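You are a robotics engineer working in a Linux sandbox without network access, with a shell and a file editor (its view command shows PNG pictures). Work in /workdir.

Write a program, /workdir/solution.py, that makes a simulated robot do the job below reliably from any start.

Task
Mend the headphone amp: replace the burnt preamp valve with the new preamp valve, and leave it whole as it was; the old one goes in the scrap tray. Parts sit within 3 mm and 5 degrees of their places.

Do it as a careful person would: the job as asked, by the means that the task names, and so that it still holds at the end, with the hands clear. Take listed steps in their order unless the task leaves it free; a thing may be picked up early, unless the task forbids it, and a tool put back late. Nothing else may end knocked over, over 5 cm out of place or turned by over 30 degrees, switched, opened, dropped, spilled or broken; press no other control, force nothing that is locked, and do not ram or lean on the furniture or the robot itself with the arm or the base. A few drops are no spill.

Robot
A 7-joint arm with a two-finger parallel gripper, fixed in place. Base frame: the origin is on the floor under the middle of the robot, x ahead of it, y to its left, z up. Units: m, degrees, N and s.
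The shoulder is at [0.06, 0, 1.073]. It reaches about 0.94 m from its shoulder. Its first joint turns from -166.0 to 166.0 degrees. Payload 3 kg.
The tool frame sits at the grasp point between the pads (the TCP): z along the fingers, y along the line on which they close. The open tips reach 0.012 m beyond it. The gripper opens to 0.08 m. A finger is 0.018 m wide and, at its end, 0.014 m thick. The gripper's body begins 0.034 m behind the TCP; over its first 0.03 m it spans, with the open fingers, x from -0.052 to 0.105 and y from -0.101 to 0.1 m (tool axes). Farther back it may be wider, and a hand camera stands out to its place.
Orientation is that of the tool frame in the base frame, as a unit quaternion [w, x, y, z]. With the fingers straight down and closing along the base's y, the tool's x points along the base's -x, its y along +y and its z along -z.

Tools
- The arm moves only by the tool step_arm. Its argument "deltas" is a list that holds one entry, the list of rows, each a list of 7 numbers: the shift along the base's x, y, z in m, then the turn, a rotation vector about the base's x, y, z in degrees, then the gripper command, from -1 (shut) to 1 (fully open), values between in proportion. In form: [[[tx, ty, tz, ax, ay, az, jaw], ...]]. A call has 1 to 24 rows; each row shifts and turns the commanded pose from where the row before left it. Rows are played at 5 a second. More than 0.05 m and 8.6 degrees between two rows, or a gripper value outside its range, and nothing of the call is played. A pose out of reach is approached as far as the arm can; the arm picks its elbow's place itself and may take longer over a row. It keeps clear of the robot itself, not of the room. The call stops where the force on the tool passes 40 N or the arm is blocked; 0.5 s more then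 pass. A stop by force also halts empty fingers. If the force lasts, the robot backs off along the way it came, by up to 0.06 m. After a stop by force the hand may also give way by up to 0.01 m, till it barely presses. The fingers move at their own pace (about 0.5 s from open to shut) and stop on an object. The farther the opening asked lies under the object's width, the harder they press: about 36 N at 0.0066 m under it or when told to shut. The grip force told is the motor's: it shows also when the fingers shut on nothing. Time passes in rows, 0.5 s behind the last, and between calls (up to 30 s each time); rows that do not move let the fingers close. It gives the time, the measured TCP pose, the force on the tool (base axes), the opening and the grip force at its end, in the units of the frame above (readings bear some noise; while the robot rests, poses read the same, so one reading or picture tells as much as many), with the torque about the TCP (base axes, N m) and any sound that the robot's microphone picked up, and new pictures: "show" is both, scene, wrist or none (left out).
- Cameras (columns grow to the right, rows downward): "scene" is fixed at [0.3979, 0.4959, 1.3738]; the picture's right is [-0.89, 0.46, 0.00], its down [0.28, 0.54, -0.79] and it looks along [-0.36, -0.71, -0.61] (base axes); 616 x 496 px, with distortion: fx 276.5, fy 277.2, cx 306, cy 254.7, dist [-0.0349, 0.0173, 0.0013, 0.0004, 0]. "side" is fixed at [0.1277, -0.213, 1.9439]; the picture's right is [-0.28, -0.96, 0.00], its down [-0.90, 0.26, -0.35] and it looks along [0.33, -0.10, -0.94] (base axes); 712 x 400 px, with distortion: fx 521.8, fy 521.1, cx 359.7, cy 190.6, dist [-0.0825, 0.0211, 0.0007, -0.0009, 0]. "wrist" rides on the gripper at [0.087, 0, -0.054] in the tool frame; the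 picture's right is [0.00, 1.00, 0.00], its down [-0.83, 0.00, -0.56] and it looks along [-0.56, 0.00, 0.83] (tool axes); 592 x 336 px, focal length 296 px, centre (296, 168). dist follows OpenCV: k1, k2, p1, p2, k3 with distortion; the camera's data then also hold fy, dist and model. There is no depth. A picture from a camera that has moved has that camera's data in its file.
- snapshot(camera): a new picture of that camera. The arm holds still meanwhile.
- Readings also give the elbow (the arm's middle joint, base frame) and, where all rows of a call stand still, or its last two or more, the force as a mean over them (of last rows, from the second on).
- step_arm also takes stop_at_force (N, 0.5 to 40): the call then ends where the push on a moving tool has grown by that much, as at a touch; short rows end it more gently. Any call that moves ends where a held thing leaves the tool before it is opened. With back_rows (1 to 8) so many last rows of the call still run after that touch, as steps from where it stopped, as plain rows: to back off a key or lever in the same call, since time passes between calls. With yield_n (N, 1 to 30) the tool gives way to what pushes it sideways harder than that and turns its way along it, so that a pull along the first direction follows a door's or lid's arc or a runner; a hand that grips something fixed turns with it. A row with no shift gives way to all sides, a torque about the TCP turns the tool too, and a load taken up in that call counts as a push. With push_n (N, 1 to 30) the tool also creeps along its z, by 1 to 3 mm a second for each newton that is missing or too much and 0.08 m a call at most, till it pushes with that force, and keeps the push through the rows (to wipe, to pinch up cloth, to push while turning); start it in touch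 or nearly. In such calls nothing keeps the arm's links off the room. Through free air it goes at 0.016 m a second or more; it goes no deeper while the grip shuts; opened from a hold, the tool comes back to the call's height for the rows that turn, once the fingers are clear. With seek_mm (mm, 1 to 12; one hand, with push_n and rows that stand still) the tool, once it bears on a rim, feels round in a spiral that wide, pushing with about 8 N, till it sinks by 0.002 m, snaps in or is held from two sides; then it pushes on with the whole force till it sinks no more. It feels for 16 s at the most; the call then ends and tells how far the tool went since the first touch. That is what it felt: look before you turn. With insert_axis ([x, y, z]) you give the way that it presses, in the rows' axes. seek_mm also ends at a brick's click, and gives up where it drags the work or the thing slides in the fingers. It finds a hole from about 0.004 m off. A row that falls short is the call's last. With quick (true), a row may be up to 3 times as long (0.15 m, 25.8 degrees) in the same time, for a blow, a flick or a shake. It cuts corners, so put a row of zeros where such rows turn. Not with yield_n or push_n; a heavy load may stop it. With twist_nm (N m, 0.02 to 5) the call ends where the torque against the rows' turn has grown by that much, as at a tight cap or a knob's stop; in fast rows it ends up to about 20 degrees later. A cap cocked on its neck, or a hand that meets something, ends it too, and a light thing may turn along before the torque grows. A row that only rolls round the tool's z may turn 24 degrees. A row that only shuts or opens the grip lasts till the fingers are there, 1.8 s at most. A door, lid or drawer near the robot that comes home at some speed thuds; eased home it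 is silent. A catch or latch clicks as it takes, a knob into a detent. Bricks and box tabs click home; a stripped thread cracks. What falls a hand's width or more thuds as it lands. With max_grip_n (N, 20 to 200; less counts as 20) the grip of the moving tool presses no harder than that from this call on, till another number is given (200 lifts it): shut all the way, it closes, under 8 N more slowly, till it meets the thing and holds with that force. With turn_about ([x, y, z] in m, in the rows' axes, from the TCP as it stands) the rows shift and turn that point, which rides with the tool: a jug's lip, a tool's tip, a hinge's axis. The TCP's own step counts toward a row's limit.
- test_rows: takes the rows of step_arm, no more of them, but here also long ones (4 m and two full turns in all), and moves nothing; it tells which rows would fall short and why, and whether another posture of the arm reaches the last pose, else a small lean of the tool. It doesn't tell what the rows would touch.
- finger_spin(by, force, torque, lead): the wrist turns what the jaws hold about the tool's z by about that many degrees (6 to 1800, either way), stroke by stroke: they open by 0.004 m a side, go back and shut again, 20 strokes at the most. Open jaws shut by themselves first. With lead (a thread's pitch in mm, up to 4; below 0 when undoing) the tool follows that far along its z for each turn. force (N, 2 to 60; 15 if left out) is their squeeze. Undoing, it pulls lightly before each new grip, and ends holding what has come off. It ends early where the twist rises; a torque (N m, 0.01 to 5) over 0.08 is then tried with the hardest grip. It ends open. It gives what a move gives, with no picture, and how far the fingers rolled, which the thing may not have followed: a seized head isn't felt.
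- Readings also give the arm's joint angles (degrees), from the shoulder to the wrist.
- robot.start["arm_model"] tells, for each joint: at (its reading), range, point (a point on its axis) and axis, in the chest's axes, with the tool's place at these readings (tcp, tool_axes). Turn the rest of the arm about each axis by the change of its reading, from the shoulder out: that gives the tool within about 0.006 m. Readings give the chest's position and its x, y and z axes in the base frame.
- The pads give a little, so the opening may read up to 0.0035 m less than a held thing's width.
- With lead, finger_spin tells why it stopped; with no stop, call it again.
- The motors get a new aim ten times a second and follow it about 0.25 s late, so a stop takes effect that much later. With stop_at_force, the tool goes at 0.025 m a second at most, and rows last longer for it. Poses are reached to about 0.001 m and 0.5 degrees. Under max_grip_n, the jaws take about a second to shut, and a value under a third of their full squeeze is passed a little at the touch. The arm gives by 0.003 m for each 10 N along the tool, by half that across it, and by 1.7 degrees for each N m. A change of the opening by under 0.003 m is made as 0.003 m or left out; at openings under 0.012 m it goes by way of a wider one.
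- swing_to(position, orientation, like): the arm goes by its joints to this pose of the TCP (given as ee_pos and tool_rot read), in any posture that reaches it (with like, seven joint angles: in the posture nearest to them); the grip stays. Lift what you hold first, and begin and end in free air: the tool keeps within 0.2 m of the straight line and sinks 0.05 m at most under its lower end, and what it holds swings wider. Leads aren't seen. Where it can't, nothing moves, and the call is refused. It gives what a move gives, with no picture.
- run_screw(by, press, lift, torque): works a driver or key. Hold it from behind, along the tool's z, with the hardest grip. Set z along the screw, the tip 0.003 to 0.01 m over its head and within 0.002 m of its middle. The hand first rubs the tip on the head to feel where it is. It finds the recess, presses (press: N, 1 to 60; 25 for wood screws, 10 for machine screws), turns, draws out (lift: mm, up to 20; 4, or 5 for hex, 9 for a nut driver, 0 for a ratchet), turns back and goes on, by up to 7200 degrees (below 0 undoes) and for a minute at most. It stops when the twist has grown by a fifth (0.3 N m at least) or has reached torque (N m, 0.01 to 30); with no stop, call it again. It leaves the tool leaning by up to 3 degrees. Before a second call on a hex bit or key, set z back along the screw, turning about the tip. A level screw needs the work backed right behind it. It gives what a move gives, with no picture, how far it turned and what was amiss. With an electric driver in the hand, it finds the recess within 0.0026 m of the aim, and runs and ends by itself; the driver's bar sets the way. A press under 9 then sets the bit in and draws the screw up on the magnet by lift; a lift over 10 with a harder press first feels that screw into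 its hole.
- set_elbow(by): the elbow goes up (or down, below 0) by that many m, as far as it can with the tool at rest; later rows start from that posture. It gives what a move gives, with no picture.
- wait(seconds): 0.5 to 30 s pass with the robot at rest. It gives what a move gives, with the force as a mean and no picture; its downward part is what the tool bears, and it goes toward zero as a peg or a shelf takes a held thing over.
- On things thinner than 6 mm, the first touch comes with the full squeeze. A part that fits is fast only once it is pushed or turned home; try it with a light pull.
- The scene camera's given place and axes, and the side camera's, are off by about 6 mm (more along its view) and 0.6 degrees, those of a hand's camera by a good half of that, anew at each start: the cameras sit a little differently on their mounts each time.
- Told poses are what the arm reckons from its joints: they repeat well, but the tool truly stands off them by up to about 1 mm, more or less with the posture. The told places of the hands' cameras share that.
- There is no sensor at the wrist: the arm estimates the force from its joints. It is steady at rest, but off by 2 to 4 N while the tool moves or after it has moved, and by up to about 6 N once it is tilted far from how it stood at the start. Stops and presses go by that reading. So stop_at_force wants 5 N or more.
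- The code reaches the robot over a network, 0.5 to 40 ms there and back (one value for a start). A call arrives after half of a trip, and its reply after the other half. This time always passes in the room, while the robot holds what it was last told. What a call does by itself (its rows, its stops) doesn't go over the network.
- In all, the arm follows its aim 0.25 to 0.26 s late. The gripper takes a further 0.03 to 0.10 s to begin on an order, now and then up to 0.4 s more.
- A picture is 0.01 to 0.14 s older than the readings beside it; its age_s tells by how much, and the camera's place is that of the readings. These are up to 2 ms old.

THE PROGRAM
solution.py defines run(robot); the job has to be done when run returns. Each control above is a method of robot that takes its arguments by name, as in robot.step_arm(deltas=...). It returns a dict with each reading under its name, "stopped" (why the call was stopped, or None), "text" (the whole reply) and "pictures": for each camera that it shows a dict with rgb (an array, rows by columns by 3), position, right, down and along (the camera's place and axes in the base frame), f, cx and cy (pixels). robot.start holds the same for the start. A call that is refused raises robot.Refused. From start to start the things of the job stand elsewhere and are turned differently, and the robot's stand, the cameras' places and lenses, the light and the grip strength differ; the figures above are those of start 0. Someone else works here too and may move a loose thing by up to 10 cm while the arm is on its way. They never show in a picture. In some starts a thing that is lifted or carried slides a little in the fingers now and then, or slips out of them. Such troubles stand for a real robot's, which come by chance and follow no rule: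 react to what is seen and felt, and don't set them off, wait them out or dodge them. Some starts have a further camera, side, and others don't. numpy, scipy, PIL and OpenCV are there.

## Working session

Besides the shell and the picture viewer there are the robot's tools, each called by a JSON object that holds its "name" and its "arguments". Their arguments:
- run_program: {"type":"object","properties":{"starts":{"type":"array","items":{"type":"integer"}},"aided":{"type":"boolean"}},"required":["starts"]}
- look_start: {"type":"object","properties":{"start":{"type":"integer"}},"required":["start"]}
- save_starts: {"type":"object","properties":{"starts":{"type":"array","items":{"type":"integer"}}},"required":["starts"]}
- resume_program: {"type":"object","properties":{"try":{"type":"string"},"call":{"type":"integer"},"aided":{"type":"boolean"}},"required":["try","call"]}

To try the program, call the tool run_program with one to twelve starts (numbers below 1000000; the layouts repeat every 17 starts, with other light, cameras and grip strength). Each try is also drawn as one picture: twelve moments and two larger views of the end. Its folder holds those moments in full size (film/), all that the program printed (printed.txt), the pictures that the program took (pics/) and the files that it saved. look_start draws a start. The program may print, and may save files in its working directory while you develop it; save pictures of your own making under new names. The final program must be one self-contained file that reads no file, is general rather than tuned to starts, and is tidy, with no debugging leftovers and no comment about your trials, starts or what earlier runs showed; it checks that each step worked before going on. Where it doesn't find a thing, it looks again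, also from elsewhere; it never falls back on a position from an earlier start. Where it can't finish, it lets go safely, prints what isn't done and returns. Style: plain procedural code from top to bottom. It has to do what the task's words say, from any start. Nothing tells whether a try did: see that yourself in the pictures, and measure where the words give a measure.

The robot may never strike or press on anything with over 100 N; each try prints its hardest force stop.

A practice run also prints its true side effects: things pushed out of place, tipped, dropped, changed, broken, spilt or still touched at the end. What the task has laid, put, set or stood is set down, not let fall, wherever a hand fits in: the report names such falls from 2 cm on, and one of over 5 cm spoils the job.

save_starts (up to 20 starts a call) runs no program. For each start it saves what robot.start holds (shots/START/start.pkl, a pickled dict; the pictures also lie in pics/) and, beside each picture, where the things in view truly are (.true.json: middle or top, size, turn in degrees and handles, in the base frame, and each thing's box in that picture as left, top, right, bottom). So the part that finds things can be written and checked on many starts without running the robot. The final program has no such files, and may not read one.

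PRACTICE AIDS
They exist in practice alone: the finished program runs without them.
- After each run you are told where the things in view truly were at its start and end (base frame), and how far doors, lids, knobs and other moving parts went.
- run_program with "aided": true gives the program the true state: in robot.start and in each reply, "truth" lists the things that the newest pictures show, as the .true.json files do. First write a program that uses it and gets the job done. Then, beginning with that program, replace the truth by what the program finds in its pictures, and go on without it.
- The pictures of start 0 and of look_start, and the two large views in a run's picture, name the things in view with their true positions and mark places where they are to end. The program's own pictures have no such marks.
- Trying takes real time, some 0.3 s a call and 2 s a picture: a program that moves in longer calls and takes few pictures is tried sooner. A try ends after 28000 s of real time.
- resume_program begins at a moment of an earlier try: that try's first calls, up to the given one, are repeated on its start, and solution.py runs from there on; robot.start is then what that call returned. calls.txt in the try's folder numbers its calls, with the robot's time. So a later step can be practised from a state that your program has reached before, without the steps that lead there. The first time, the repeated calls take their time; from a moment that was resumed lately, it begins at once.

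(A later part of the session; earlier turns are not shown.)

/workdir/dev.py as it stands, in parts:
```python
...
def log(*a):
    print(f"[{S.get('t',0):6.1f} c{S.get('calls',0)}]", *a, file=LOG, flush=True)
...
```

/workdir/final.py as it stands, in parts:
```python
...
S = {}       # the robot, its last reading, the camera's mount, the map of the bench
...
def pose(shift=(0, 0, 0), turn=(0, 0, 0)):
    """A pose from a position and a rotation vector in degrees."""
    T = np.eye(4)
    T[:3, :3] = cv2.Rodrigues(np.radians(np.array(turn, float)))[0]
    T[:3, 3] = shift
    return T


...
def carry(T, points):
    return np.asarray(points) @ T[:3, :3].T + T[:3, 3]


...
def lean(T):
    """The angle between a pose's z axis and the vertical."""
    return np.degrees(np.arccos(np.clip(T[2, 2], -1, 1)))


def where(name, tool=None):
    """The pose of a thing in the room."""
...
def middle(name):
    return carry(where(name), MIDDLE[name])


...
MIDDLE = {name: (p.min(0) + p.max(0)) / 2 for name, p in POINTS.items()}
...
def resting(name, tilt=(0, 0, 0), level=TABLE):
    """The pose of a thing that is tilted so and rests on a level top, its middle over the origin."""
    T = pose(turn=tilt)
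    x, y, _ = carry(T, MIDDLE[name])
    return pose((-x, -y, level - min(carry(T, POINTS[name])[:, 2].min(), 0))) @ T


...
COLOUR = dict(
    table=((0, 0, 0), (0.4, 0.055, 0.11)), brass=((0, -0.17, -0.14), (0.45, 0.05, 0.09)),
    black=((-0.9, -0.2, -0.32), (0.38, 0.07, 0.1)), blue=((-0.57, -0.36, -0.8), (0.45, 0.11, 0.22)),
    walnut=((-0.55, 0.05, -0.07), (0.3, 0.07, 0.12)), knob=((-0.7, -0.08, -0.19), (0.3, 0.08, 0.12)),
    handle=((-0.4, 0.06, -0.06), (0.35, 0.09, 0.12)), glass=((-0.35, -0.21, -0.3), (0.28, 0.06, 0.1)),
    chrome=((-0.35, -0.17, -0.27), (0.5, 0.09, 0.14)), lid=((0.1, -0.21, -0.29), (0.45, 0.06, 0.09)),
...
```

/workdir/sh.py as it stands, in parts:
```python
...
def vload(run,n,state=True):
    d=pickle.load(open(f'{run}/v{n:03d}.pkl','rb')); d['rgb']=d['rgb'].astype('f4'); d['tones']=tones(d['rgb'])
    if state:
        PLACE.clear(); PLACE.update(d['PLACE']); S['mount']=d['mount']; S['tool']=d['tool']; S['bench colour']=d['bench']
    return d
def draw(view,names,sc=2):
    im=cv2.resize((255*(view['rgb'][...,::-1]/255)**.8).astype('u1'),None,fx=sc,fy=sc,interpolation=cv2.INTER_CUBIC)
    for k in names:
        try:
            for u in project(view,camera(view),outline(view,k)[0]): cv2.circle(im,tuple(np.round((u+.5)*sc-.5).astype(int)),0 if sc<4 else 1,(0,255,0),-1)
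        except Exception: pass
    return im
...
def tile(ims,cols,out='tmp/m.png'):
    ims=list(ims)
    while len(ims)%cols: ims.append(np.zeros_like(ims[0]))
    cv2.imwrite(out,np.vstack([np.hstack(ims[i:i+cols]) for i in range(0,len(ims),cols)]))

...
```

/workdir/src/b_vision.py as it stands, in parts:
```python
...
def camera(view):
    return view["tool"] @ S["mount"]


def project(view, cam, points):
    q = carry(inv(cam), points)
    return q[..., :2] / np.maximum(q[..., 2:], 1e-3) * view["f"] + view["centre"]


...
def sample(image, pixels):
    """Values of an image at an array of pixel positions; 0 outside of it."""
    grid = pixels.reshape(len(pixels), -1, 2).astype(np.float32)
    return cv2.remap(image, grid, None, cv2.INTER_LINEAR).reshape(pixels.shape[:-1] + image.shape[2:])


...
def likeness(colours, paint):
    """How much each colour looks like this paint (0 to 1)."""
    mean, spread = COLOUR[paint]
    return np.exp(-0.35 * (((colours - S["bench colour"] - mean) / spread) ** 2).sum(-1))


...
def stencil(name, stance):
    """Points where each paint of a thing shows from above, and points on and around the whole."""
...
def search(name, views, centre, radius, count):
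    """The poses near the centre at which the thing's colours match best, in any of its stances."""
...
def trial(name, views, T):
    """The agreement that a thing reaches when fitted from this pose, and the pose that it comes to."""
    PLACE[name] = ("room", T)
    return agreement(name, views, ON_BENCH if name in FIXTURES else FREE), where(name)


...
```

{"name": "run_program", "arguments": {"starts": [4,5,6,9], "aided": true}}

```text
start 4: the program ran to its end; ended at 1139 s after 668 calls; force stops 0; side effects: headamp burnt was dropped, not set down; picture: runs/014_start4/film.png
truly, at the start (base frame, m): headphone amp middle [0.595, -0.452, 0.786], turned -155.0 degrees; valve shield middle [0.587, -0.433, 0.823], turned -155.0 degrees; valve guard middle [0.587, -0.433, 0.845], turned -155.0 degrees; power valve middle [0.634, -0.411, 0.829], turned -155.0 degrees; power valve middle [0.54, -0.456, 0.829], turned -155.0 degrees; new preamp valve middle [0.546, -0.18, 0.75], turned -102.0 degrees; burnt preamp valve middle [0.587, -0.433, 0.821], turned -155.0 degrees; scrap tray inside top [0.61, 0.04, 0.744], turned -80.0 degrees; scrap tray middle [0.61, 0.04, 0.752], turned -80.0 degrees; valve board middle [0.58, -0.09, 0.749], turned -90.0 degrees
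truly, at the end (base frame, m): headphone amp middle [0.595, -0.452, 0.786], turned -155.0 degrees; valve shield middle [0.665, -0.27, 0.773], turned -136.0 degrees; valve guard middle [0.5, -0.27, 0.795], turned -150.0 degrees; power valve middle [0.634, -0.411, 0.829], turned -155.0 degrees; power valve middle [0.54, -0.456, 0.829], turned -155.0 degrees; new preamp valve middle [0.581, -0.09, 0.78], turned 40.0 degrees; burnt preamp valve middle [0.591, -0.367, 0.77], turned 174.0 degrees; scrap tray inside top [0.61, 0.04, 0.744], turned -80.0 degrees; kitchen scale middle [0.63, 0.5, 0.889], turned -90.0 degrees; kitchen scale tare button middle [0.544, 0.445, 0.899], slid to -0.0 (shut 0.0, open 0.002); toaster browning dial middle [0.772, 0.5, 0.918], turned to 100.0 degrees (shut 0.0, open 250.0); toaster cancel button middle [0.775, 0.56, 0.918], slid to -0.0 (shut 0.0, open 0.002); toaster lever middle [0.881, 0.53, 1.006], slid to -0.0 (shut 0.0, open 0.076); toaster middle [0.912, 0.53, 0.975], turned -90.0 degrees
truly, parts that move: kitchen scale tare button slides from 0 (shut) to 2 (open) mm: -0 at the start, -0 to -0 on the way, -0 at the end; heated propagator lamp switch turns from 0 (shut) to 48 (open) degrees: -0 at the start, -0 to -0 on the way, -0 at the end; heated propagator warmth selector turns from 0 (shut) to 150 (open) degrees: 0 at the start, 0 to 0 on the way, 0 at the end; toaster browning dial turns from 0 (shut) to 250 (open) degrees: 100 at the start, 100 to 100 on the way, 100 at the end; toaster cancel button slides from 0 (shut) to 2 (open) mm: -0 at the start, -0 to -0 on the way, -0 at the end; toaster lever slides from 0 (shut) to 76 (open) mm: -0 at the start, -0 to -0 on the way, -0 at the end
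Looking again: the valve guard slipped out of the fingers.
Looking again: the valve guard slipped out of the fingers.
Looking again: the valve shield slipped out of the fingers.
Looking again: the burnt valve slipped out of the fingers.
Looking again: the burnt valve is not to be found.
Looking again: the burnt valve is not to be found.
CRASH ^^^
  File "solution.py", line 1352, in __init__
    if S['nt'] > 4 + S.get('drops', 0) or S['t'] > 1000 + 200 * S.get('drops', 0): raise RuntimeError('too many')
                                                                                   ^^^^^^^^^^^^^^^^^^^^^^^^^^^^^^
RuntimeError: too many

start 5: the program ran to its end; ended at 365 s after 201 calls; force stops 0; side effects: none; picture: runs/014_start5/film.png
truly, at the start (base frame, m): headphone amp middle [0.494, -0.399, 0.786], turned -36.0 degrees; valve shield middle [0.482, -0.416, 0.823], turned -36.0 degrees; valve guard middle [0.482, -0.416, 0.845], turned -36.0 degrees; power valve middle [0.44, -0.386, 0.829], turned -36.0 degrees; power valve middle [0.524, -0.446, 0.829], turned -36.0 degrees; new preamp valve middle [0.551, -0.029, 0.759], turned -1.0 degrees; burnt preamp valve middle [0.482, -0.416, 0.821], turned -36.0 degrees; scrap tray inside top [0.549, 0.099, 0.744], turned -104.0 degrees; valve board middle [0.596, -0.04, 0.749], turned -84.0 degrees
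truly, at the end (base frame, m): headphone amp middle [0.494, -0.399, 0.786], turned -36.0 degrees; valve shield middle [0.63, -0.337, 0.773], turned -60.0 degrees; valve guard middle [0.608, -0.233, 0.795], turned -16.0 degrees; power valve middle [0.44, -0.386, 0.829], turned -36.0 degrees; power valve middle [0.524, -0.446, 0.829], turned -36.0 degrees; new preamp valve middle [0.595, -0.041, 0.78], turned 168.0 degrees; burnt preamp valve middle [0.482, -0.416, 0.821], turned -36.0 degrees; scrap tray inside top [0.549, 0.099, 0.744], turned -104.0 degrees; teal band t-shirt middle [0.863, -0.471, 0.772], its own corners (two of the hem, then the upper outer ends) [[0.784, -0.475, 0.741], [0.856, -0.467, 0.741], [0.912, -0.569, 0.741], [0.808, -0.394, 0.741]], the middle of its top edge [0.947, -0.493, 0.745], 21% lying open; heated propagator warmth selector middle [0.45, -0.871, 0.894], turned to 0.0 degrees (shut 0.0, open 150.0); cress seedling middle [0.25, -0.77, 0.913], turned 80.0 degrees
truly, parts that move: kitchen scale tare button slides from 0 (shut) to 2 (open) mm: -0 at the start, -0 to -0 on the way, -0 at the end; heated propagator warmth selector turns from 0 (shut) to 150 (open) degrees: 0 at the start, 0 to 0 on the way, 0 at the end
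Looking again: the valve guard slipped out of the fingers.
Looking again: the valve shield slipped out of the fingers.
Looking again: the hand has no room to take the valve shield.
Looking again: the hand has no room to take the valve shield.
Looking again: the hand has no room to take the valve shield.
Looking again: the hand has no room to take the valve shield.
CRASH ^^^
  File "solution.py", line 1352, in __init__
    if S['nt'] > 4 + S.get('drops', 0) or S['t'] > 1000 + 200 * S.get('drops', 0): raise RuntimeError('too many')
                                                                                   ^^^^^^^^^^^^^^^^^^^^^^^^^^^^^^
RuntimeError: too many

start 6: the program ran to its end; ended at 364 s after 192 calls; force stops 0; side effects: none; picture: runs/014_start6/film.png
truly, at the start (base frame, m): headphone amp middle [0.582, -0.383, 0.786], turned -119.0 degrees; valve shield middle [0.564, -0.373, 0.823], turned -119.0 degrees; valve guard middle [0.564, -0.373, 0.845], turned -119.0 degrees; power valve middle [0.589, -0.328, 0.829], turned -119.0 degrees; power valve middle [0.538, -0.419, 0.829], turned -119.0 degrees; new preamp valve middle [0.625, -0.117, 0.756], turned 72.0 degrees; burnt preamp valve middle [0.564, -0.373, 0.821], turned -119.0 degrees; scrap tray inside top [0.619, -0.004, 0.744], turned -82.0 degrees
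truly, at the end (base frame, m): headphone amp middle [0.582, -0.383, 0.786], turned -119.0 degrees; valve shield middle [0.564, -0.373, 0.823], turned -119.0 degrees; valve guard middle [0.421, -0.265, 0.795], turned -120.0 degrees; power valve middle [0.589, -0.328, 0.829], turned -119.0 degrees; power valve middle [0.538, -0.419, 0.829], turned -119.0 degrees; new preamp valve middle [0.625, -0.143, 0.78], turned -80.0 degrees; burnt preamp valve middle [0.564, -0.373, 0.821], turned -119.0 degrees; scrap tray inside top [0.619, -0.004, 0.744], turned -82.0 degrees; valve board middle [0.624, -0.143, 0.749], turned -88.0 degrees; scrap tray middle [0.619, -0.004, 0.752], turned -82.0 degrees; teal band t-shirt middle [0.863, -0.571, 0.772], its own corners (two of the hem, then the upper outer ends) [[0.784, -0.575, 0.741], [0.856, -0.567, 0.741], [0.912, -0.669, 0.741], [0.808, -0.494, 0.741]], the middle of its top edge [0.947, -0.593, 0.745], 21% lying open
truly, parts that move: kitchen scale tare button slides from 0 (shut) to 2 (open) mm: -0 at the start, -0 to -0 on the way, -0 at the end; toaster browning dial turns from 0 (shut) to 250 (open) degrees: 100 at the start, 100 to 100 on the way, 100 at the end
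Looking again: the new valve slipped out of the fingers.
Looking again: the valve guard slipped out of the fingers.
Looking again: the hand has no room to take the valve shield.
Looking again: the hand has no room to take the valve shield.
Looking again: the hand has no room to take the valve shield.
CRASH ^^^
  File "solution.py", line 1352, in __init__
    if S['nt'] > 4 + S.get('drops', 0) or S['t'] > 1000 + 200 * S.get('drops', 0): raise RuntimeError('too many')
                                                                                   ^^^^^^^^^^^^^^^^^^^^^^^^^^^^^^
RuntimeError: too many

start 9: the program ran to its end; ended at 657 s after 367 calls; force stops 0; side effects: none; picture: runs/014_start9/film.png
truly, at the start (base frame, m): headphone amp middle [0.74, -0.006, 0.786], turned -11.0 degrees; valve shield middle [0.737, -0.026, 0.823], turned -11.0 degrees; valve guard middle [0.737, -0.026, 0.845], turned -11.0 degrees; power valve middle [0.686, -0.016, 0.829], turned -11.0 degrees; power valve middle [0.788, -0.035, 0.829], turned -11.0 degrees; new preamp valve middle [0.581, 0.34, 0.756], turned 132.0 degrees; scrap tray inside top [0.505, 0.424, 0.744], turned -35.0 degrees
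truly, at the end (base frame, m): headphone amp middle [0.74, -0.006, 0.786], turned -11.0 degrees; valve shield middle [0.68, 0.225, 0.773], turned 16.0 degrees; valve guard middle [0.584, 0.107, 0.795], turned 8.0 degrees; power valve middle [0.686, -0.016, 0.829], turned -11.0 degrees; power valve middle [0.788, -0.035, 0.829], turned -11.0 degrees; new preamp valve middle [0.606, 0.329, 0.78], turned 84.0 degrees; burnt preamp valve middle [0.706, 0.004, 0.8], turned 46.0 degrees; scrap tray inside top [0.505, 0.424, 0.744], turned -35.0 degrees; valve board middle [0.606, 0.329, 0.749], turned -48.0 degrees
truly, parts that move: kitchen scale tare button slides from 0 (shut) to 2 (open) mm: -0 at the start, -0 to -0 on the way, -0 at the end; heated propagator lamp switch turns from 0 (shut) to 48 (open) degrees: -0 at the start, -0 to -0 on the way, -0 at the end; heated propagator warmth selector turns from 0 (shut) to 150 (open) degrees: 0 at the start, 0 to 0 on the way, 0 at the end
Looking again: the new valve slipped out of the fingers.
Looking again: the new valve slipped out of the fingers.
Looking again: the new valve is not where it was.
Looking again: the valve guard slipped out of the fingers.
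Looking again: the valve shield slipped out of the fingers.
Looking again: the burnt valve slipped out of the fingers.
Looking again: the hand has no room to take the burnt valve.
Looking again: the hand has no room to take the burnt valve.
CRASH ^^^
  File "solution.py", line 1352, in __init__
    if S['nt'] > 4 + S.get('drops', 0) or S['t'] > 1000 + 200 * S.get('drops', 0): raise RuntimeError('too many')
                                                                                   ^^^^^^^^^^^^^^^^^^^^^^^^^^^^^^
RuntimeError: too many
```

```bash
cd /workdir && cat > brief.py <<'EOF'
import sys,re
# brief.py run_dir [from_time] [to_time]
L=open(f'/workdir/runs/{sys.argv[1]}/log.txt').read().splitlines()
t0=float(sys.argv[2]) if len(sys.argv)>2 else 0; t1=float(sys.argv[3]) if len(sys.argv)>3 else 1e9
for l in L:
    m=re.match(r'\[ *([\d.]+) c\d+\] *(.*)',l)
    if not m or not t0<=float(m[1])<=t1: continue
    s=re.sub(' +',' ',m[2]).replace('[ ','[').replace(' ]',']')
    if re.match('lifted|ferried|locate|STOP|let go|take|agree (amp|board|tray)',s): continue
    s=re.sub(r' moved \[[^\]]*\] \[[^\]]*\]','',s).split('|')[0]
    print(int(float(m[1])),s[:140])
EOF
python brief.py 014_start4 190 560; echo; python brief.py 014_start5 190 310
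```

```text
196 TROUBLE the valve guard slipped out of the fingers 
212 agree guard [24, 25, 26] 0.19 col 0.30 err [1.1 1.6 44.1] lean 2.0/0
212 agree guard [24, 25, 26] 0.67 col 0.58 err [0.1 -0.1 0.1] lean 0.1/0
212 recognise guard [24, 25, 26] [(0.32, 572, -441, 821), (0.24, 571, -443, 806), (0.21, 593, -436, 806), (0.15, 607, -431, 806)]
233 agree guard [27, 28, 29] 0.63 col 0.53 err [0.1 -0.2 0.4] lean 0.1/0
233 found guard amp [586.7 -433.4 845.6] lean 0.0 yaw -154.5
233 plan guard 1.7 0.1s [0. 0. 107.] tilt 0 hand 0 [-39. 34. 0. 95. 0. 50. -65.]
249 TROUBLE the valve guard slipped out of the fingers 
267 agree guard [31, 32, 33] 0.20 col 0.32 err [-5.5 2.5 36.2] lean 0.7/0
267 agree guard [31, 32, 33] 0.67 col 0.57 err [-0.1 0.1 0.1] lean 0.0/0
267 recognise guard [31, 32, 33] [(0.25, 585, -436, 807), (0.18, 588, -438, 803), (0.17, 604, -428, 794), (0.12, 616, -432, 804)]
267 found guard amp [587. -433.5 845.6] lean 0.0 yaw -154.4
267 plan guard 1.7 0.1s [0. 0. 107.] tilt 0 hand 0 [-39. 34. 0. 95. 0. 50. -65.]
292 put guard aside
297 in hand guard 35 0.71 [-0.1 -0.1 -0.1] -0.1 err [-0.6 0. 0.3] lean 0.1/0
305 plan shield 2.3 1.9s [0. 0. 61.] tilt 0 hand 0 [-39. 39. 0. 96. 0. 46. -50.]
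323 put shield aside
326 DROP shield foot [603.2 -398.3 887.] amp frame [-30.2 -24.6 146.8]
326 TROUBLE the valve shield slipped out of the fingers 
342 agree shield [37, 38, 39] 0.10 col 0.18 err [21.1 32.5 94.] lean 4.4/0
342 agree shield [37, 38, 39] 0.72 col 0.61 err [-0.2 0. 0.1] lean 0.2/0
342 recognise shield [37, 38, 39] [(0.21, 597, -441, 772), (0.21, 597, -440, 772), (0.2, 565, -463, 768), (0.19, 596, -444, 770)]
361 agree shield [40, 41, 42] 0.67 col 0.58 err [-0.3 0.1 0.4] lean 0.1/0
361 found shield amp [586.6 -433.5 823.2] lean 0.0 yaw -154.4
361 plan shield 2.3 1.9s [0. 0. 61.] tilt 0 hand 0 [-39. 39. 0. 96. 0. 46. -50.]
380 put shield aside
385 in hand shield 44 0.59 [-0.2 -0. -0.1] 0.2 err [0.2 -0.4 0.1] lean 0.2/0
393 plan old 2.4 0.3s [0. 0. 46.] tilt 0 hand 0 [-39. 40. 0. 96. -0. 44. -35.]
408 put old tray
411 DROP old foot [592.3 -324.6 821.5] amp frame [-52.1 -95.6 81.2]
411 TROUBLE the burnt valve slipped out of the fingers 
432 agree shield [46, 47, 48] 0.61 col 0.43 err [-0.2 0.1 0.4] lean 0.3/0
432 found shield room [664.8 -269.9 773.4] lean 0.3 yaw -134.8
450 agree old [49, 50, 51] 0.06 col 0.10 err [7.2 35.5 78.] lean 12.4/0
450 agree old [49, 50, 51] 0.09 col 0.16 err [-1.9 -68.5 45.7] lean 15.1/0
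450 recognise old [49, 50, 51] [(0.23, 496, -430, 750), (0.23, 496, -443, 751), (0.18, 445, -317, 768), (0.17, 447, -309, 753)]
467 agree old [52, 53, 54] 0.17 col 0.15 err [-86.9 -64.7 -20.8] lean 94.8/0
467 agree old [52, 53, 54] 0.09 col 0.12 err [-4.7 -65.6 39.9] lean 13.8/0
467 recognise old [52, 53, 54] [(0.18, 612, -372, 752), (0.18, 608, -364, 749), (0.17, 598, -366, 746), (0.16, 524, -507, 806)]
482 agree old [55, 56, 57] 0.21 col 0.11 err [17.4 -6.7 -24.3] lean 71.4/0
482 agree old [55, 56, 57] 0.08 col 0.12 err [4.1 -63.8 50.5] lean 5.6/0
482 recognise old [55, 56, 57] [(0.33, 616, -383, 745), (0.24, 451, -314, 761), (0.19, 444, -320, 786), (0.17, 606, -375, 745)]
498 recognise old [58, 59, 60, 61] [(0.25, 733, 294, 813), (0.22, 439, -319, 818), (0.2, 734, 294, 813), (0.19, 727, 298, 790)]
517 agree old [62, 63, 64] 0.08 col 0.09 err [131.9 668.5 49.6] lean 90.9/0
517 agree old [62, 63, 64] 0.00 col 0.00 err [-4.3 -66.3 51.3] lean 0.0/0
517 recognise old [62, 63, 64] [(0.11, 670, 292, 808), (0.1, 676, 298, 807), (0.09, 576, 312, 750), (0.09, 665, 298, 742)]
534 agree old [65, 66, 67] 0.23 col 0.20 err [-150.3 44.3 56.1] lean 68.0/0
534 agree old [65, 66, 67] 0.06 col 0.09 err [2. -66.7 42.1] lean 10.3/0
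534 recognise old [65, 66, 67] [(0.25, 437, -327, 794), (0.23, 437, -320, 750), (0.23, 460, -323, 786), (0.18, 445, -323, 752)]
551 agree old [68, 69, 70] 0.11 col 0.11 err [-46.8 665.2 -23.9] lean 143.4/0
551 agree old [68, 69, 70] 0.00 col 0.00 err [-4.3 -66.3 51.3] lean 0.0/0
551 recognise old [68, 69, 70] [(0.15, 682, 450, 744), (0.12, 667, 436, 750), (0.12, 673, 443, 748), (0.11, 640, 451, 737)]

196 put guard aside
202 DROP guard foot [614.7 -226.4 775.2] amp frame [-3.6 231.4 35.2]
202 TROUBLE the valve guard slipped out of the fingers 
221 agree guard [24, 25, 26] 0.22 col 0.30 err [7.8 1.7 30.8] lean 0.3/0
221 agree guard [24, 25, 26] 0.10 col 0.21 err [-125.8 -183.4 40.6] lean 2.9/0
221 recognise guard [24, 25, 26] [(0.63, 608, -234, 795), (0.41, 609, -235, 792), (0.22, 705, -262, 796), (0.16, 624, -229, 780)]
221 found guard room [607.9 -233.8 794.7] lean 0.2 yaw -16.1
221 plan shield 4.0 1.4s [0. 0. 61.] tilt 0 hand 0 [-45. 26. 0. 118. -0. 36. -144.]
242 put shield aside
247 DROP shield foot [629.4 -334.8 775.] amp frame [71.7 152.1 34.8]
247 TROUBLE the valve shield slipped out of the fingers 
267 agree shield [28, 29, 30] 0.09 col 0.14 err [1. -0.5 42.4] lean 3.4/0
267 agree shield [28, 29, 30] 0.13 col 0.16 err [-145.8 -84. 52.3] lean 7.1/0
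267 recognise shield [28, 29, 30] [(0.54, 529, -466, 780), (0.32, 509, -427, 786), (0.28, 535, -467, 775), (0.26, 532, -461, 778)]
288 agree shield [31, 32, 33] 0.50 col 0.52 err [-97.1 -110.7 8.3] lean 12.8/0
288 found shield room [532.9 -447.7 781.3] lean 12.8 yaw -2.7
288 plan shield inf 0.1s
288 TROUBLE the hand has no room to take the valve shield 
307 agree shield [34, 35, 36] 0.49 col 0.53 err [-110.4 -101.7 8.2] lean 13.3/0
307 found shield room [519.6 -438.7 781.2] lean 13.3 yaw -3.3
307 plan shield inf 0.2s
307 TROUBLE the hand has no room to take the valve shield 
```

```bash
cd /workdir && python brief.py 014_start6 120 330; echo; python brief.py 014_start9 120 620
```

```text
121 agree new [15, 16, 17] 0.61 col 0.59 err [-0.2 -0.8 0.] lean 89.6/90
121 found new room [622.7 -117. 756.] lean 89.6 yaw 36.2
121 plan new inf 1.3s
121 plan new 11.9 1.5s [-11.1 0. 14.] tilt 65 hand 25 [-12. 42. 0. 102. 3. 61. 5.]
134 agree new [18] 0.60 col 0.60 err [-0.5 -1.4 0.] lean 89.6/90
143 put new lying
148 DROP new foot [471.1 -136.2 785.7] amp frame [-161.1 -196.9 45.9]
148 TROUBLE the new valve slipped out of the fingers 
168 agree new [19, 20, 21] 0.11 col 0.18 err [4.1 17.2 24.3] lean 96.2/90
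168 agree new [19, 20, 21] 0.00 col 0.00 err [78.5 -204.3 70.8] lean 0.0/90
168 agree new [19, 20, 21] 0.07 col 0.05 err [139.1 20.5 27.2] lean 10.1/90
168 recognise new [19, 20, 21] [(0.59, 483, -168, 750), (0.46, 481, -171, 750), (0.38, 486, -168, 747), (0.36, 486, -168, 748)]
168 found new room [483.4 -167.8 749.9] lean 90.6 yaw 65.5
168 plan new 10.0 4.9s [-7. 0. 35.] tilt 40 hand 51 [-23. 46. 0. 100. 3. 84. 2.]
183 agree new [22] 0.60 col 0.53 err [0.2 -0.1 -0.1] lean 90.6/90
193 put new board
202 in hand new 23 0.65 [2.6 0. -1.7] -3.1 err [-2.1 -2.1 0.4] lean 3.2/1
231 agree new [24, 25, 26] 0.47 col 0.29 err [-0.7 0.1 -1.1] lean 0.1/0
231 agree new [24, 25, 26] 0.00 col 0.00 err [-61.5 -230.3 40.8] lean 0.0/0
231 agree new [24, 25, 26] 0.46 col 0.29 err [-0.6 0.1 -1.1] lean 0.3/0
231 recognise new [24, 25, 26] [(0.24, 629, -157, 749), (0.23, 639, -306, 794), (0.19, 627, -160, 752), (0.15, 634, -163, 744)]
231 found new room [624.3 -142.9 776.7] lean 0.1 yaw 47.6
231 plan guard 2.1 0.2s [0. 0. 107.] tilt 0 hand 0 [-37. 26. 0. 110. 0. 44. -97.]
251 TROUBLE the valve guard slipped out of the fingers 
268 agree guard [28, 29, 30] 0.32 col 0.37 err [-0.5 0.4 21.6] lean 0.2/0
268 agree guard [28, 29, 30] 0.63 col 0.51 err [-0.5 0.2 -0.4] lean 0.0/0
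268 recognise guard [28, 29, 30] [(0.35, 558, -384, 800), (0.35, 558, -384, 800), (0.24, 602, -374, 794), (0.11, 496, -487, 776)]
268 found guard amp [563.5 -373.4 845.3] lean 0.0 yaw -119.4
268 plan guard 2.1 0.2s [0. 0. 107.] tilt 0 hand 0 [-37. 26. 0. 110. 0. 44. -97.]
294 put guard aside
299 in hand guard 32 0.67 [0.5 0.1 -0.2] -0.3 err [-0.1 -0.5 0.6] lean 0.3/0
308 plan shield inf 1.1s
308 TROUBLE the hand has no room to take the valve shield 
328 agree shield [33, 34, 35] 0.70 col 0.58 err [-0.4 -0.2 -0.2] lean 0.1/0
328 found shield amp [563.6 -373.7 822.8] lean 0.0 yaw -119.2
328 plan shield inf 1.1s
328 TROUBLE the hand has no room to take the valve shield 

128 agree new [18] 0.59 col 0.65 err [-0.4 -0.3 0.4] lean 89.9/90
137 put new lying
139 DROP new foot [529. 299.7 789.] amp frame [-264.8 280.6 49.]
139 TROUBLE the new valve slipped out of the fingers 
149 found board room [605.4 330.5 749.] lean 0.0 yaw 131.2
167 agree new [21, 22, 23] 0.06 col 0.10 err [-21.9 -27.1 19.6] lean 96.0/90
167 agree new [21, 22, 23] 0.00 col 0.00 err [156.5 -366.6 65.] lean 0.0/90
167 agree new [21, 22, 23] 0.12 col 0.15 err [22.2 -7.3 6.4] lean 8.9/90
167 recognise new [21, 22, 23] [(0.52, 579, 339, 755), (0.32, 583, 338, 754), (0.32, 580, 343, 756), (0.32, 582, 339, 754)]
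188 agree new [24, 25, 26] 0.51 col 0.55 err [0.3 0.2 0.1] lean 89.6/90
188 found new room [578.7 339.7 756.1] lean 89.6 yaw 28.0
188 plan new inf 1.2s
188 plan new 11.2 1.5s [-8. 0. 14.] tilt 90 hand 0 [33. 39. 0. 113. 0. 28. -10.]
200 agree new [27] 0.57 col 0.67 err [0.5 -0.2 0.1] lean 89.6/90
209 TROUBLE the new valve slipped out of the fingers 
219 found board room [605.3 330.8 749.] lean 0.0 yaw 131.4
237 agree new [30, 31, 32] 0.15 col 0.28 err [3. -3.1 24.8] lean 81.7/90
237 agree new [30, 31, 32] 0.00 col 0.00 err [161.5 -363.6 65.] lean 0.0/90
237 agree new [30, 31, 32] 0.11 col 0.09 err [30.4 -1.6 12.] lean 13.8/90
237 recognise new [30, 31, 32] [(0.48, 573, 336, 757), (0.31, 577, 337, 754), (0.29, 577, 337, 746), (0.26, 576, 333, 754)]
237 found new room [573.3 336.5 757.1] lean 88.4 yaw 21.6
237 plan new 13.8 2.2s [-9.1 0. 24.5] tilt 65 hand 23 [34. 49. 0. 89. -4. 65. -186.]
237 plan new 10.2 2.7s [-11.1 0. 21.] tilt 65 hand 23 [34. 48. 0. 90. -4. 65. -6.]
251 agree new [33] 0.52 col 0.60 err [0.1 -0.9 1.2] lean 88.4/90
260 put new lying
263 in hand new 34 0.52 [-0.1 -0. 0.2] -0.1 err [0.1 -0.6 1.1] lean 90.0/92
293 agree new [35, 36, 37] 0.47 col 0.45 err [-0.4 0.5 0.2] lean 90.5/90
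293 agree new [35, 36, 37] 0.00 col 0.00 err [233.5 -285.6 71.] lean 0.0/90
293 agree new [35, 36, 37] 0.04 col 0.05 err [102.4 66.2 40.1] lean 5.2/90
293 recognise new [35, 36, 37] [(0.43, 500, 259, 749), (0.3, 500, 264, 749), (0.28, 503, 260, 750), (0.26, 503, 261, 749)]
293 found new room [500.3 260.4 750.2] lean 90.5 yaw 97.2
293 plan new 8.7 2.5s [-7. 0. 42.] tilt 45 hand 46 [24. 50. 0. 93. 16. 82. 14.]
306 agree new [38] 0.00 col 0.03 err [-47. 29.3 0.2] lean 90.5/90
306 TROUBLE the new valve is not where it was 
327 agree new [39, 40, 41] 0.01 col 0.04 err [-49. 24.1 -4.1] lean 78.0/90
327 agree new [39, 40, 41] 0.00 col 0.00 err [187.5 -256.6 71.] lean 0.0/90
327 agree new [39, 40, 41] 0.04 col 0.04 err [56.2 93.2 36.] lean 8.3/90
327 recognise new [39, 40, 41] [(0.51, 547, 232, 749), (0.42, 548, 234, 750), (0.4, 545, 230, 750), (0.31, 548, 230, 748)]
348 agree new [42, 43, 44] 0.53 col 0.51 err [-0.1 0.1 0.4] lean 90.1/90
348 found new room [547. 232.4 750.4] lean 90.1 yaw 55.9
348 plan new 7.5 4.4s [-7. 0. 42.] tilt 40 hand 50 [13. 49. 0. 96. 36. 77. 26.]
358 agree new [45] 0.56 col 0.58 err [-0. -0.1 0.4] lean 90.1/90
367 put new board
376 in hand new 46 0.67 [0.3 -0. -0.4] -0.0 err [0.4 -0.4 -0.3] lean 0.2/0
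406 agree new [47, 48, 49] 0.49 col 0.36 err [-0.6 0.6 -0.3] lean 0.4/0
406 found new board [605.6 329.6 777.8] lean 0.0 yaw 131.5
406 plan guard 1.8 0.2s [0. 0. 107.] tilt 0 hand 0 [-2. 34. 0. 97. -0. 49. 9.]
425 put guard aside
430 DROP guard foot [554.3 132. 821.7] amp frame [-208.4 120.8 81.7]
430 TROUBLE the valve guard slipped out of the fingers 
447 agree guard [51, 52, 53] 0.08 col 0.19 err [-31. 20.2 78.5] lean 1.5/0
447 agree guard [51, 52, 53] 0.06 col 0.11 err [149.5 -140.3 49.8] lean 3.0/0
447 recognise guard [51, 52, 53] [(0.65, 584, 107, 795), (0.64, 583, 107, 795), (0.24, 580, 105, 793), (0.17, 583, 112, 799)]
470 agree guard [54, 55, 56] 0.60 col 0.46 err [-0.2 0.1 0.] lean 0.0/0
470 found guard room [583.8 107.1 795.] lean 0.0 yaw 7.5
470 plan shield 2.5 1.6s [0. 0. 61.] tilt 0 hand 0 [-2. 38. 0. 97. -0. 45. -6.]
489 put shield aside
491 DROP shield foot [727.7 13.7 866.9] amp frame [-16.2 36.8 126.9]
491 TROUBLE the valve shield slipped out of the fingers 
508 agree shield [58, 59, 60] 0.10 col 0.28 err [-5.7 41.6 72.3] lean 0.8/0
508 agree shield [58, 59, 60] 0.73 col 0.74 err [0.1 -0.3 0.3] lean 0.0/0
508 recognise shield [58, 59, 60] [(0.44, 739, -30, 759), (0.43, 740, -32, 759), (0.4, 740, -29, 759), (0.27, 715, 25, 763)]
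525 agree shield [61, 62, 63] 0.69 col 0.63 err [0.1 -0.1 -0.] lean 0.2/0
525 found shield amp [736.7 -25.4 823.] lean 0.0 yaw -10.8
525 plan shield 2.5 1.6s [0. 0. 61.] tilt 0 hand 0 [-2. 38. 0. 97. -0. 45. -6.]
544 put shield aside
550 in hand shield 65 0.49 [-0.7 0. -0.2] 0.5 err [0. 0.1 -0.] lean 0.3/0
559 plan old 2.0 0.3s [0. 0. 46.] tilt 0 hand 0 [-2. 39. 0. 97. -0. 44. 39.]
576 DROP old foot [737. -25.3 820.9] amp frame [0.3 0.2 80.8]
576 TROUBLE the burnt valve slipped out of the fingers 
594 agree old [67, 68, 69] 0.08 col 0.15 err [24.8 -31.3 52.1] lean 2.6/90
594 agree old [67, 68, 69] 0.19 col 0.27 err [22.6 -26.1 20.1] lean 2.8/90
594 recognise old [67, 68, 69] [(0.68, 708, 3, 800), (0.38, 709, -2, 795), (0.31, 707, 4, 794), (0.25, 716, -2, 798)]
613 agree old [70, 71, 72] 0.68 col 0.60 err [0.4 -0.1 0.5] lean 89.0/90
613 found old room [708. 2.4 800.4] lean 89.0 yaw 47.8
613 plan old inf 3.8s
613 TROUBLE the hand has no room to take the burnt valve 
```

```bash
cd /workdir && cat > t5.py <<'EOF'
exec(open('sh.py').read())
ims=[]
for run,ks,nm in (('014_start5',(28,29,30),'shield'),('014_start5',(34,35,36),'shield'),('014_start4',(49,50,51),'old'),('014_start9',(70,71,72),'old')):
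  for k in ks:
    v=vload('runs/'+run,k); ims.append(draw(v,[nm],1))
tile(ims,3)
EOF
OMP_NUM_THREADS=1 python t5.py
```

```text
(no output)
```

View /workdir/tmp/m.png

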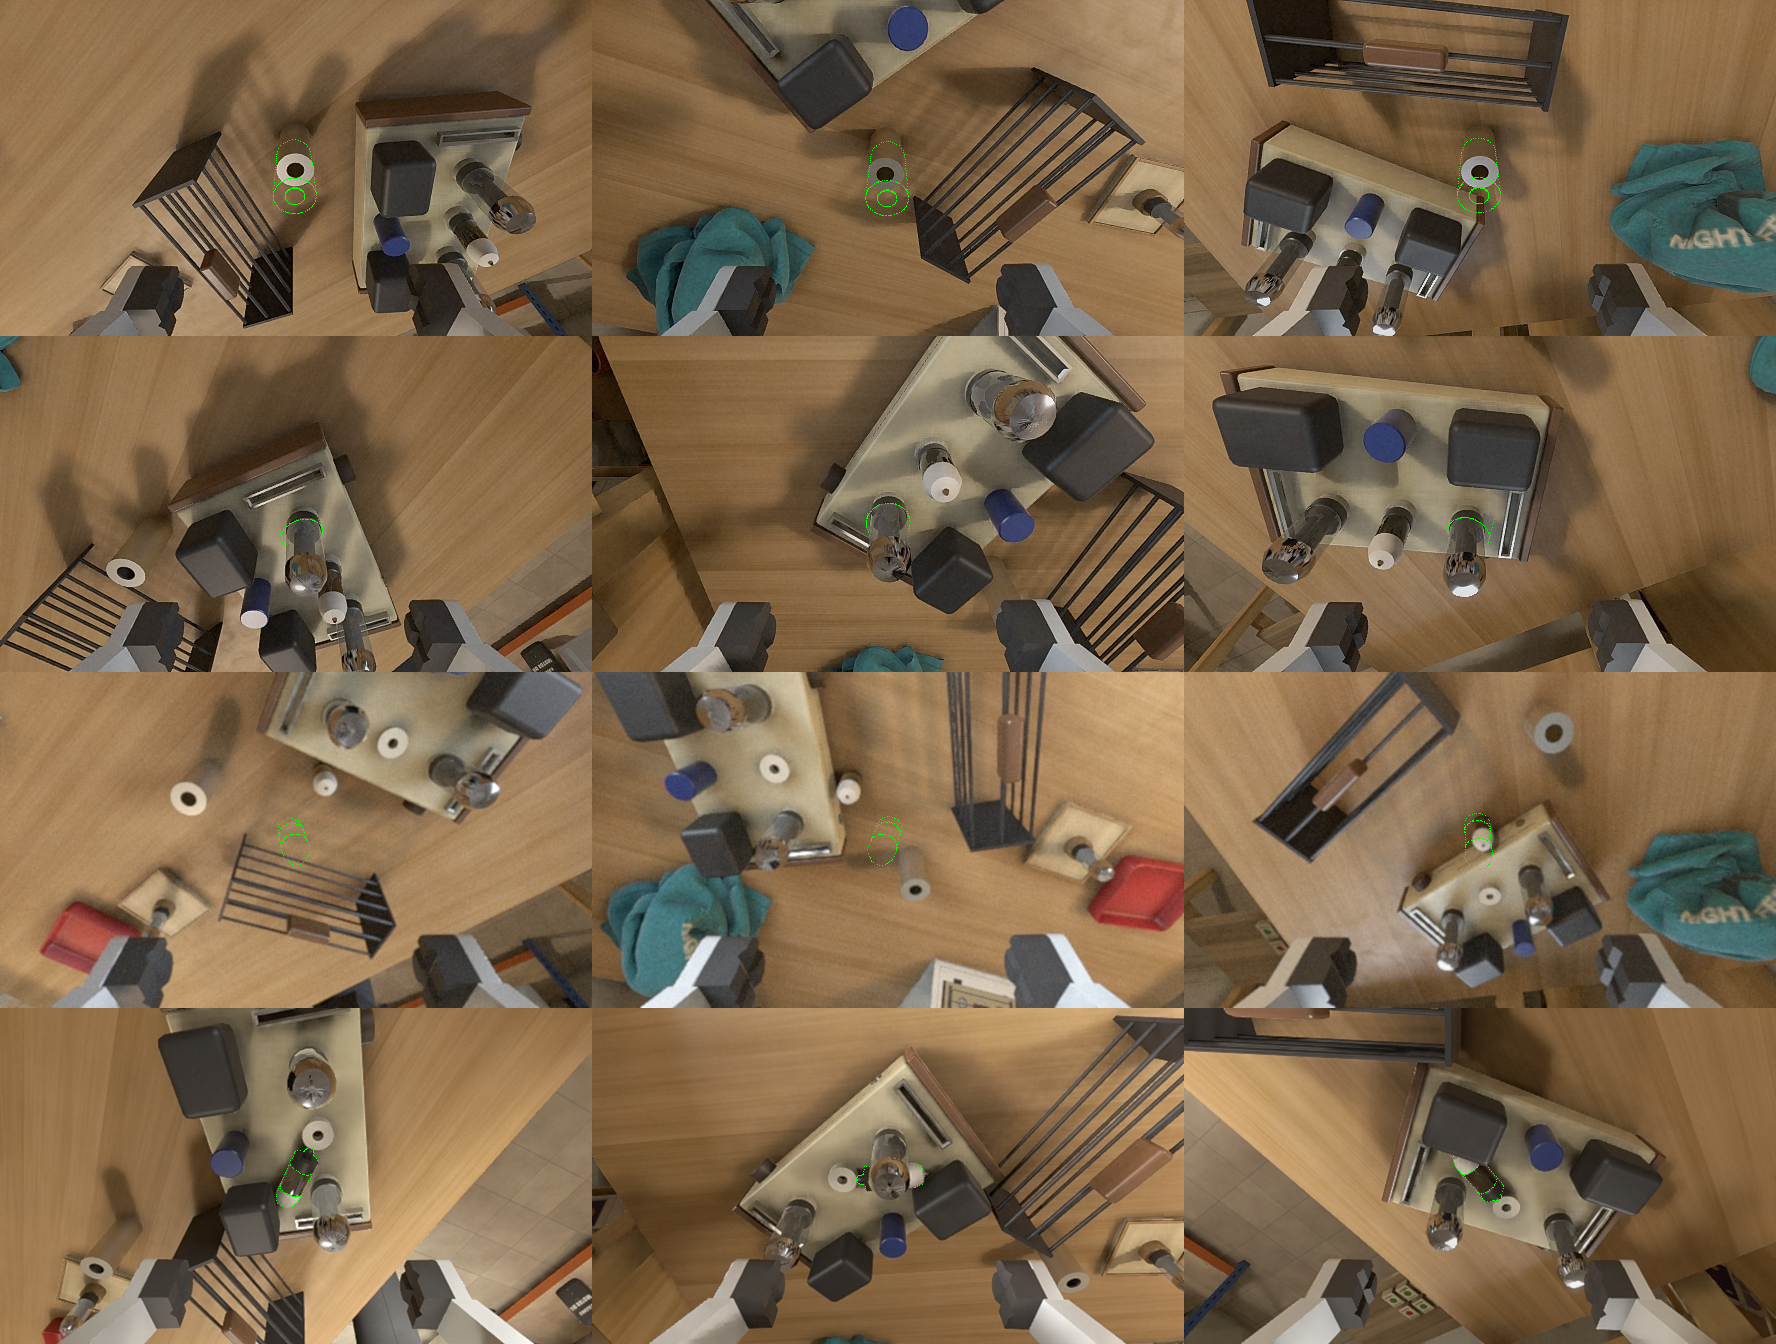

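```bash
cd /workdir && cat > t5.py <<'EOF'
exec(open('sh.py').read())
for run,ks,tr in (('014_start5',(28,29,30),(630,-337)),('013_start12',(43,44,45),(576,34))):
    vs=[vload('runs/'+run,k) for k in ks]; aim=middle('shield')
    c=search('shield',vs,aim,.16,5)
    for T in c[:5]: print((carry(T,MIDDLE['shield'])*1000).round(), round(lean(T)), round(trial('shield',vs,T)[0],2))
    T=pose((tr[0]/1000,tr[1]/1000,0))@resting('shield'); print('true',trial('shield',vs,T)[0]); T=where('shield')
    sp=stencil('shield',resting('shield'))
    for key,pts in sp.items():
        P=pts+[*T[:2,3],0]
        print(key,len(pts),np.ptp(pts,axis=0),[ (sample(v['tones'],project(v,camera(v),P)).mean(0)-S['bench colour']).round(2) for v in vs], [round(float(likeness(sample(v['tones'],project(v,camera(v),P)),key if key in COLOUR else 'table').mean()),2) for v in vs])
EOF
OMP_NUM_THREADS=1 python t5.py
```

```text
[ 489. -373.  773.] 0 0.13
[ 499. -420.  773.] 0 0.32
[ 527. -453.  773.] 0 0.54
[ 472. -368.  773.] 0 0.2
[ 567. -430.  773.] 0 0.28
true 0.565855835970839
bore 24 [0.01 0.01 0.  ] [array([-1.35,  0.01, -0.02]), array([-1.54,  0.03,  0.05]), array([-1.41, -0.03, -0.06])] [0.2, 0.08, 0.28]
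lid 24 [0.03 0.03 0.  ] [array([ 0.41, -0.2 , -0.35]), array([-0.19, -0.18, -0.3 ]), array([ 0.29, -0.28, -0.43])] [0.72, 0.75, 0.25]
whole 60 [0.03 0.03 0.  ] [array([ 0.09, -0.17, -0.29]), array([-0.42, -0.15, -0.25]), array([-0.  , -0.24, -0.37])] [0.0, 0.0, 0.0]
around 60 [0.05 0.05 0.  ] [array([-0.49, -0.02, -0.07]), array([-0.54, -0.01, -0.03]), array([-0.5 , -0.02, -0.05])] [0.37, 0.38, 0.38]
[575.  35. 773.] 0 0.62
[493. 145. 773.] 0 0.1
[505.  30. 773.] 0 0.07
[440.  98. 773.] 0 0.1
[730. -65. 773.] 0 0.26
true 0.622815554648015
bore 24 [0.01 0.01 0.  ] [array([-0.38, -0.14, -0.25]), array([-0.91, -0.05, -0.06]), array([-0.66, -0.09, -0.13])] [0.35, 0.48, 0.43]
lid 24 [0.03 0.03 0.  ] [array([ 0.65, -0.25, -0.42]), array([ 0.09, -0.18, -0.3 ]), array([ 0.52, -0.23, -0.38])] [0.24, 0.82, 0.48]
whole 60 [0.03 0.03 0.  ] [array([ 0.48, -0.24, -0.4 ]), array([-0.08, -0.16, -0.27]), array([ 0.31, -0.21, -0.34])] [0.01, 0.01, 0.01]
around 60 [0.05 0.05 0.  ] [array([ 0.12, -0.07, -0.13]), array([-0.13, -0.04, -0.06]), array([ 0.11, -0.05, -0.11])] [0.59, 0.67, 0.61]
```

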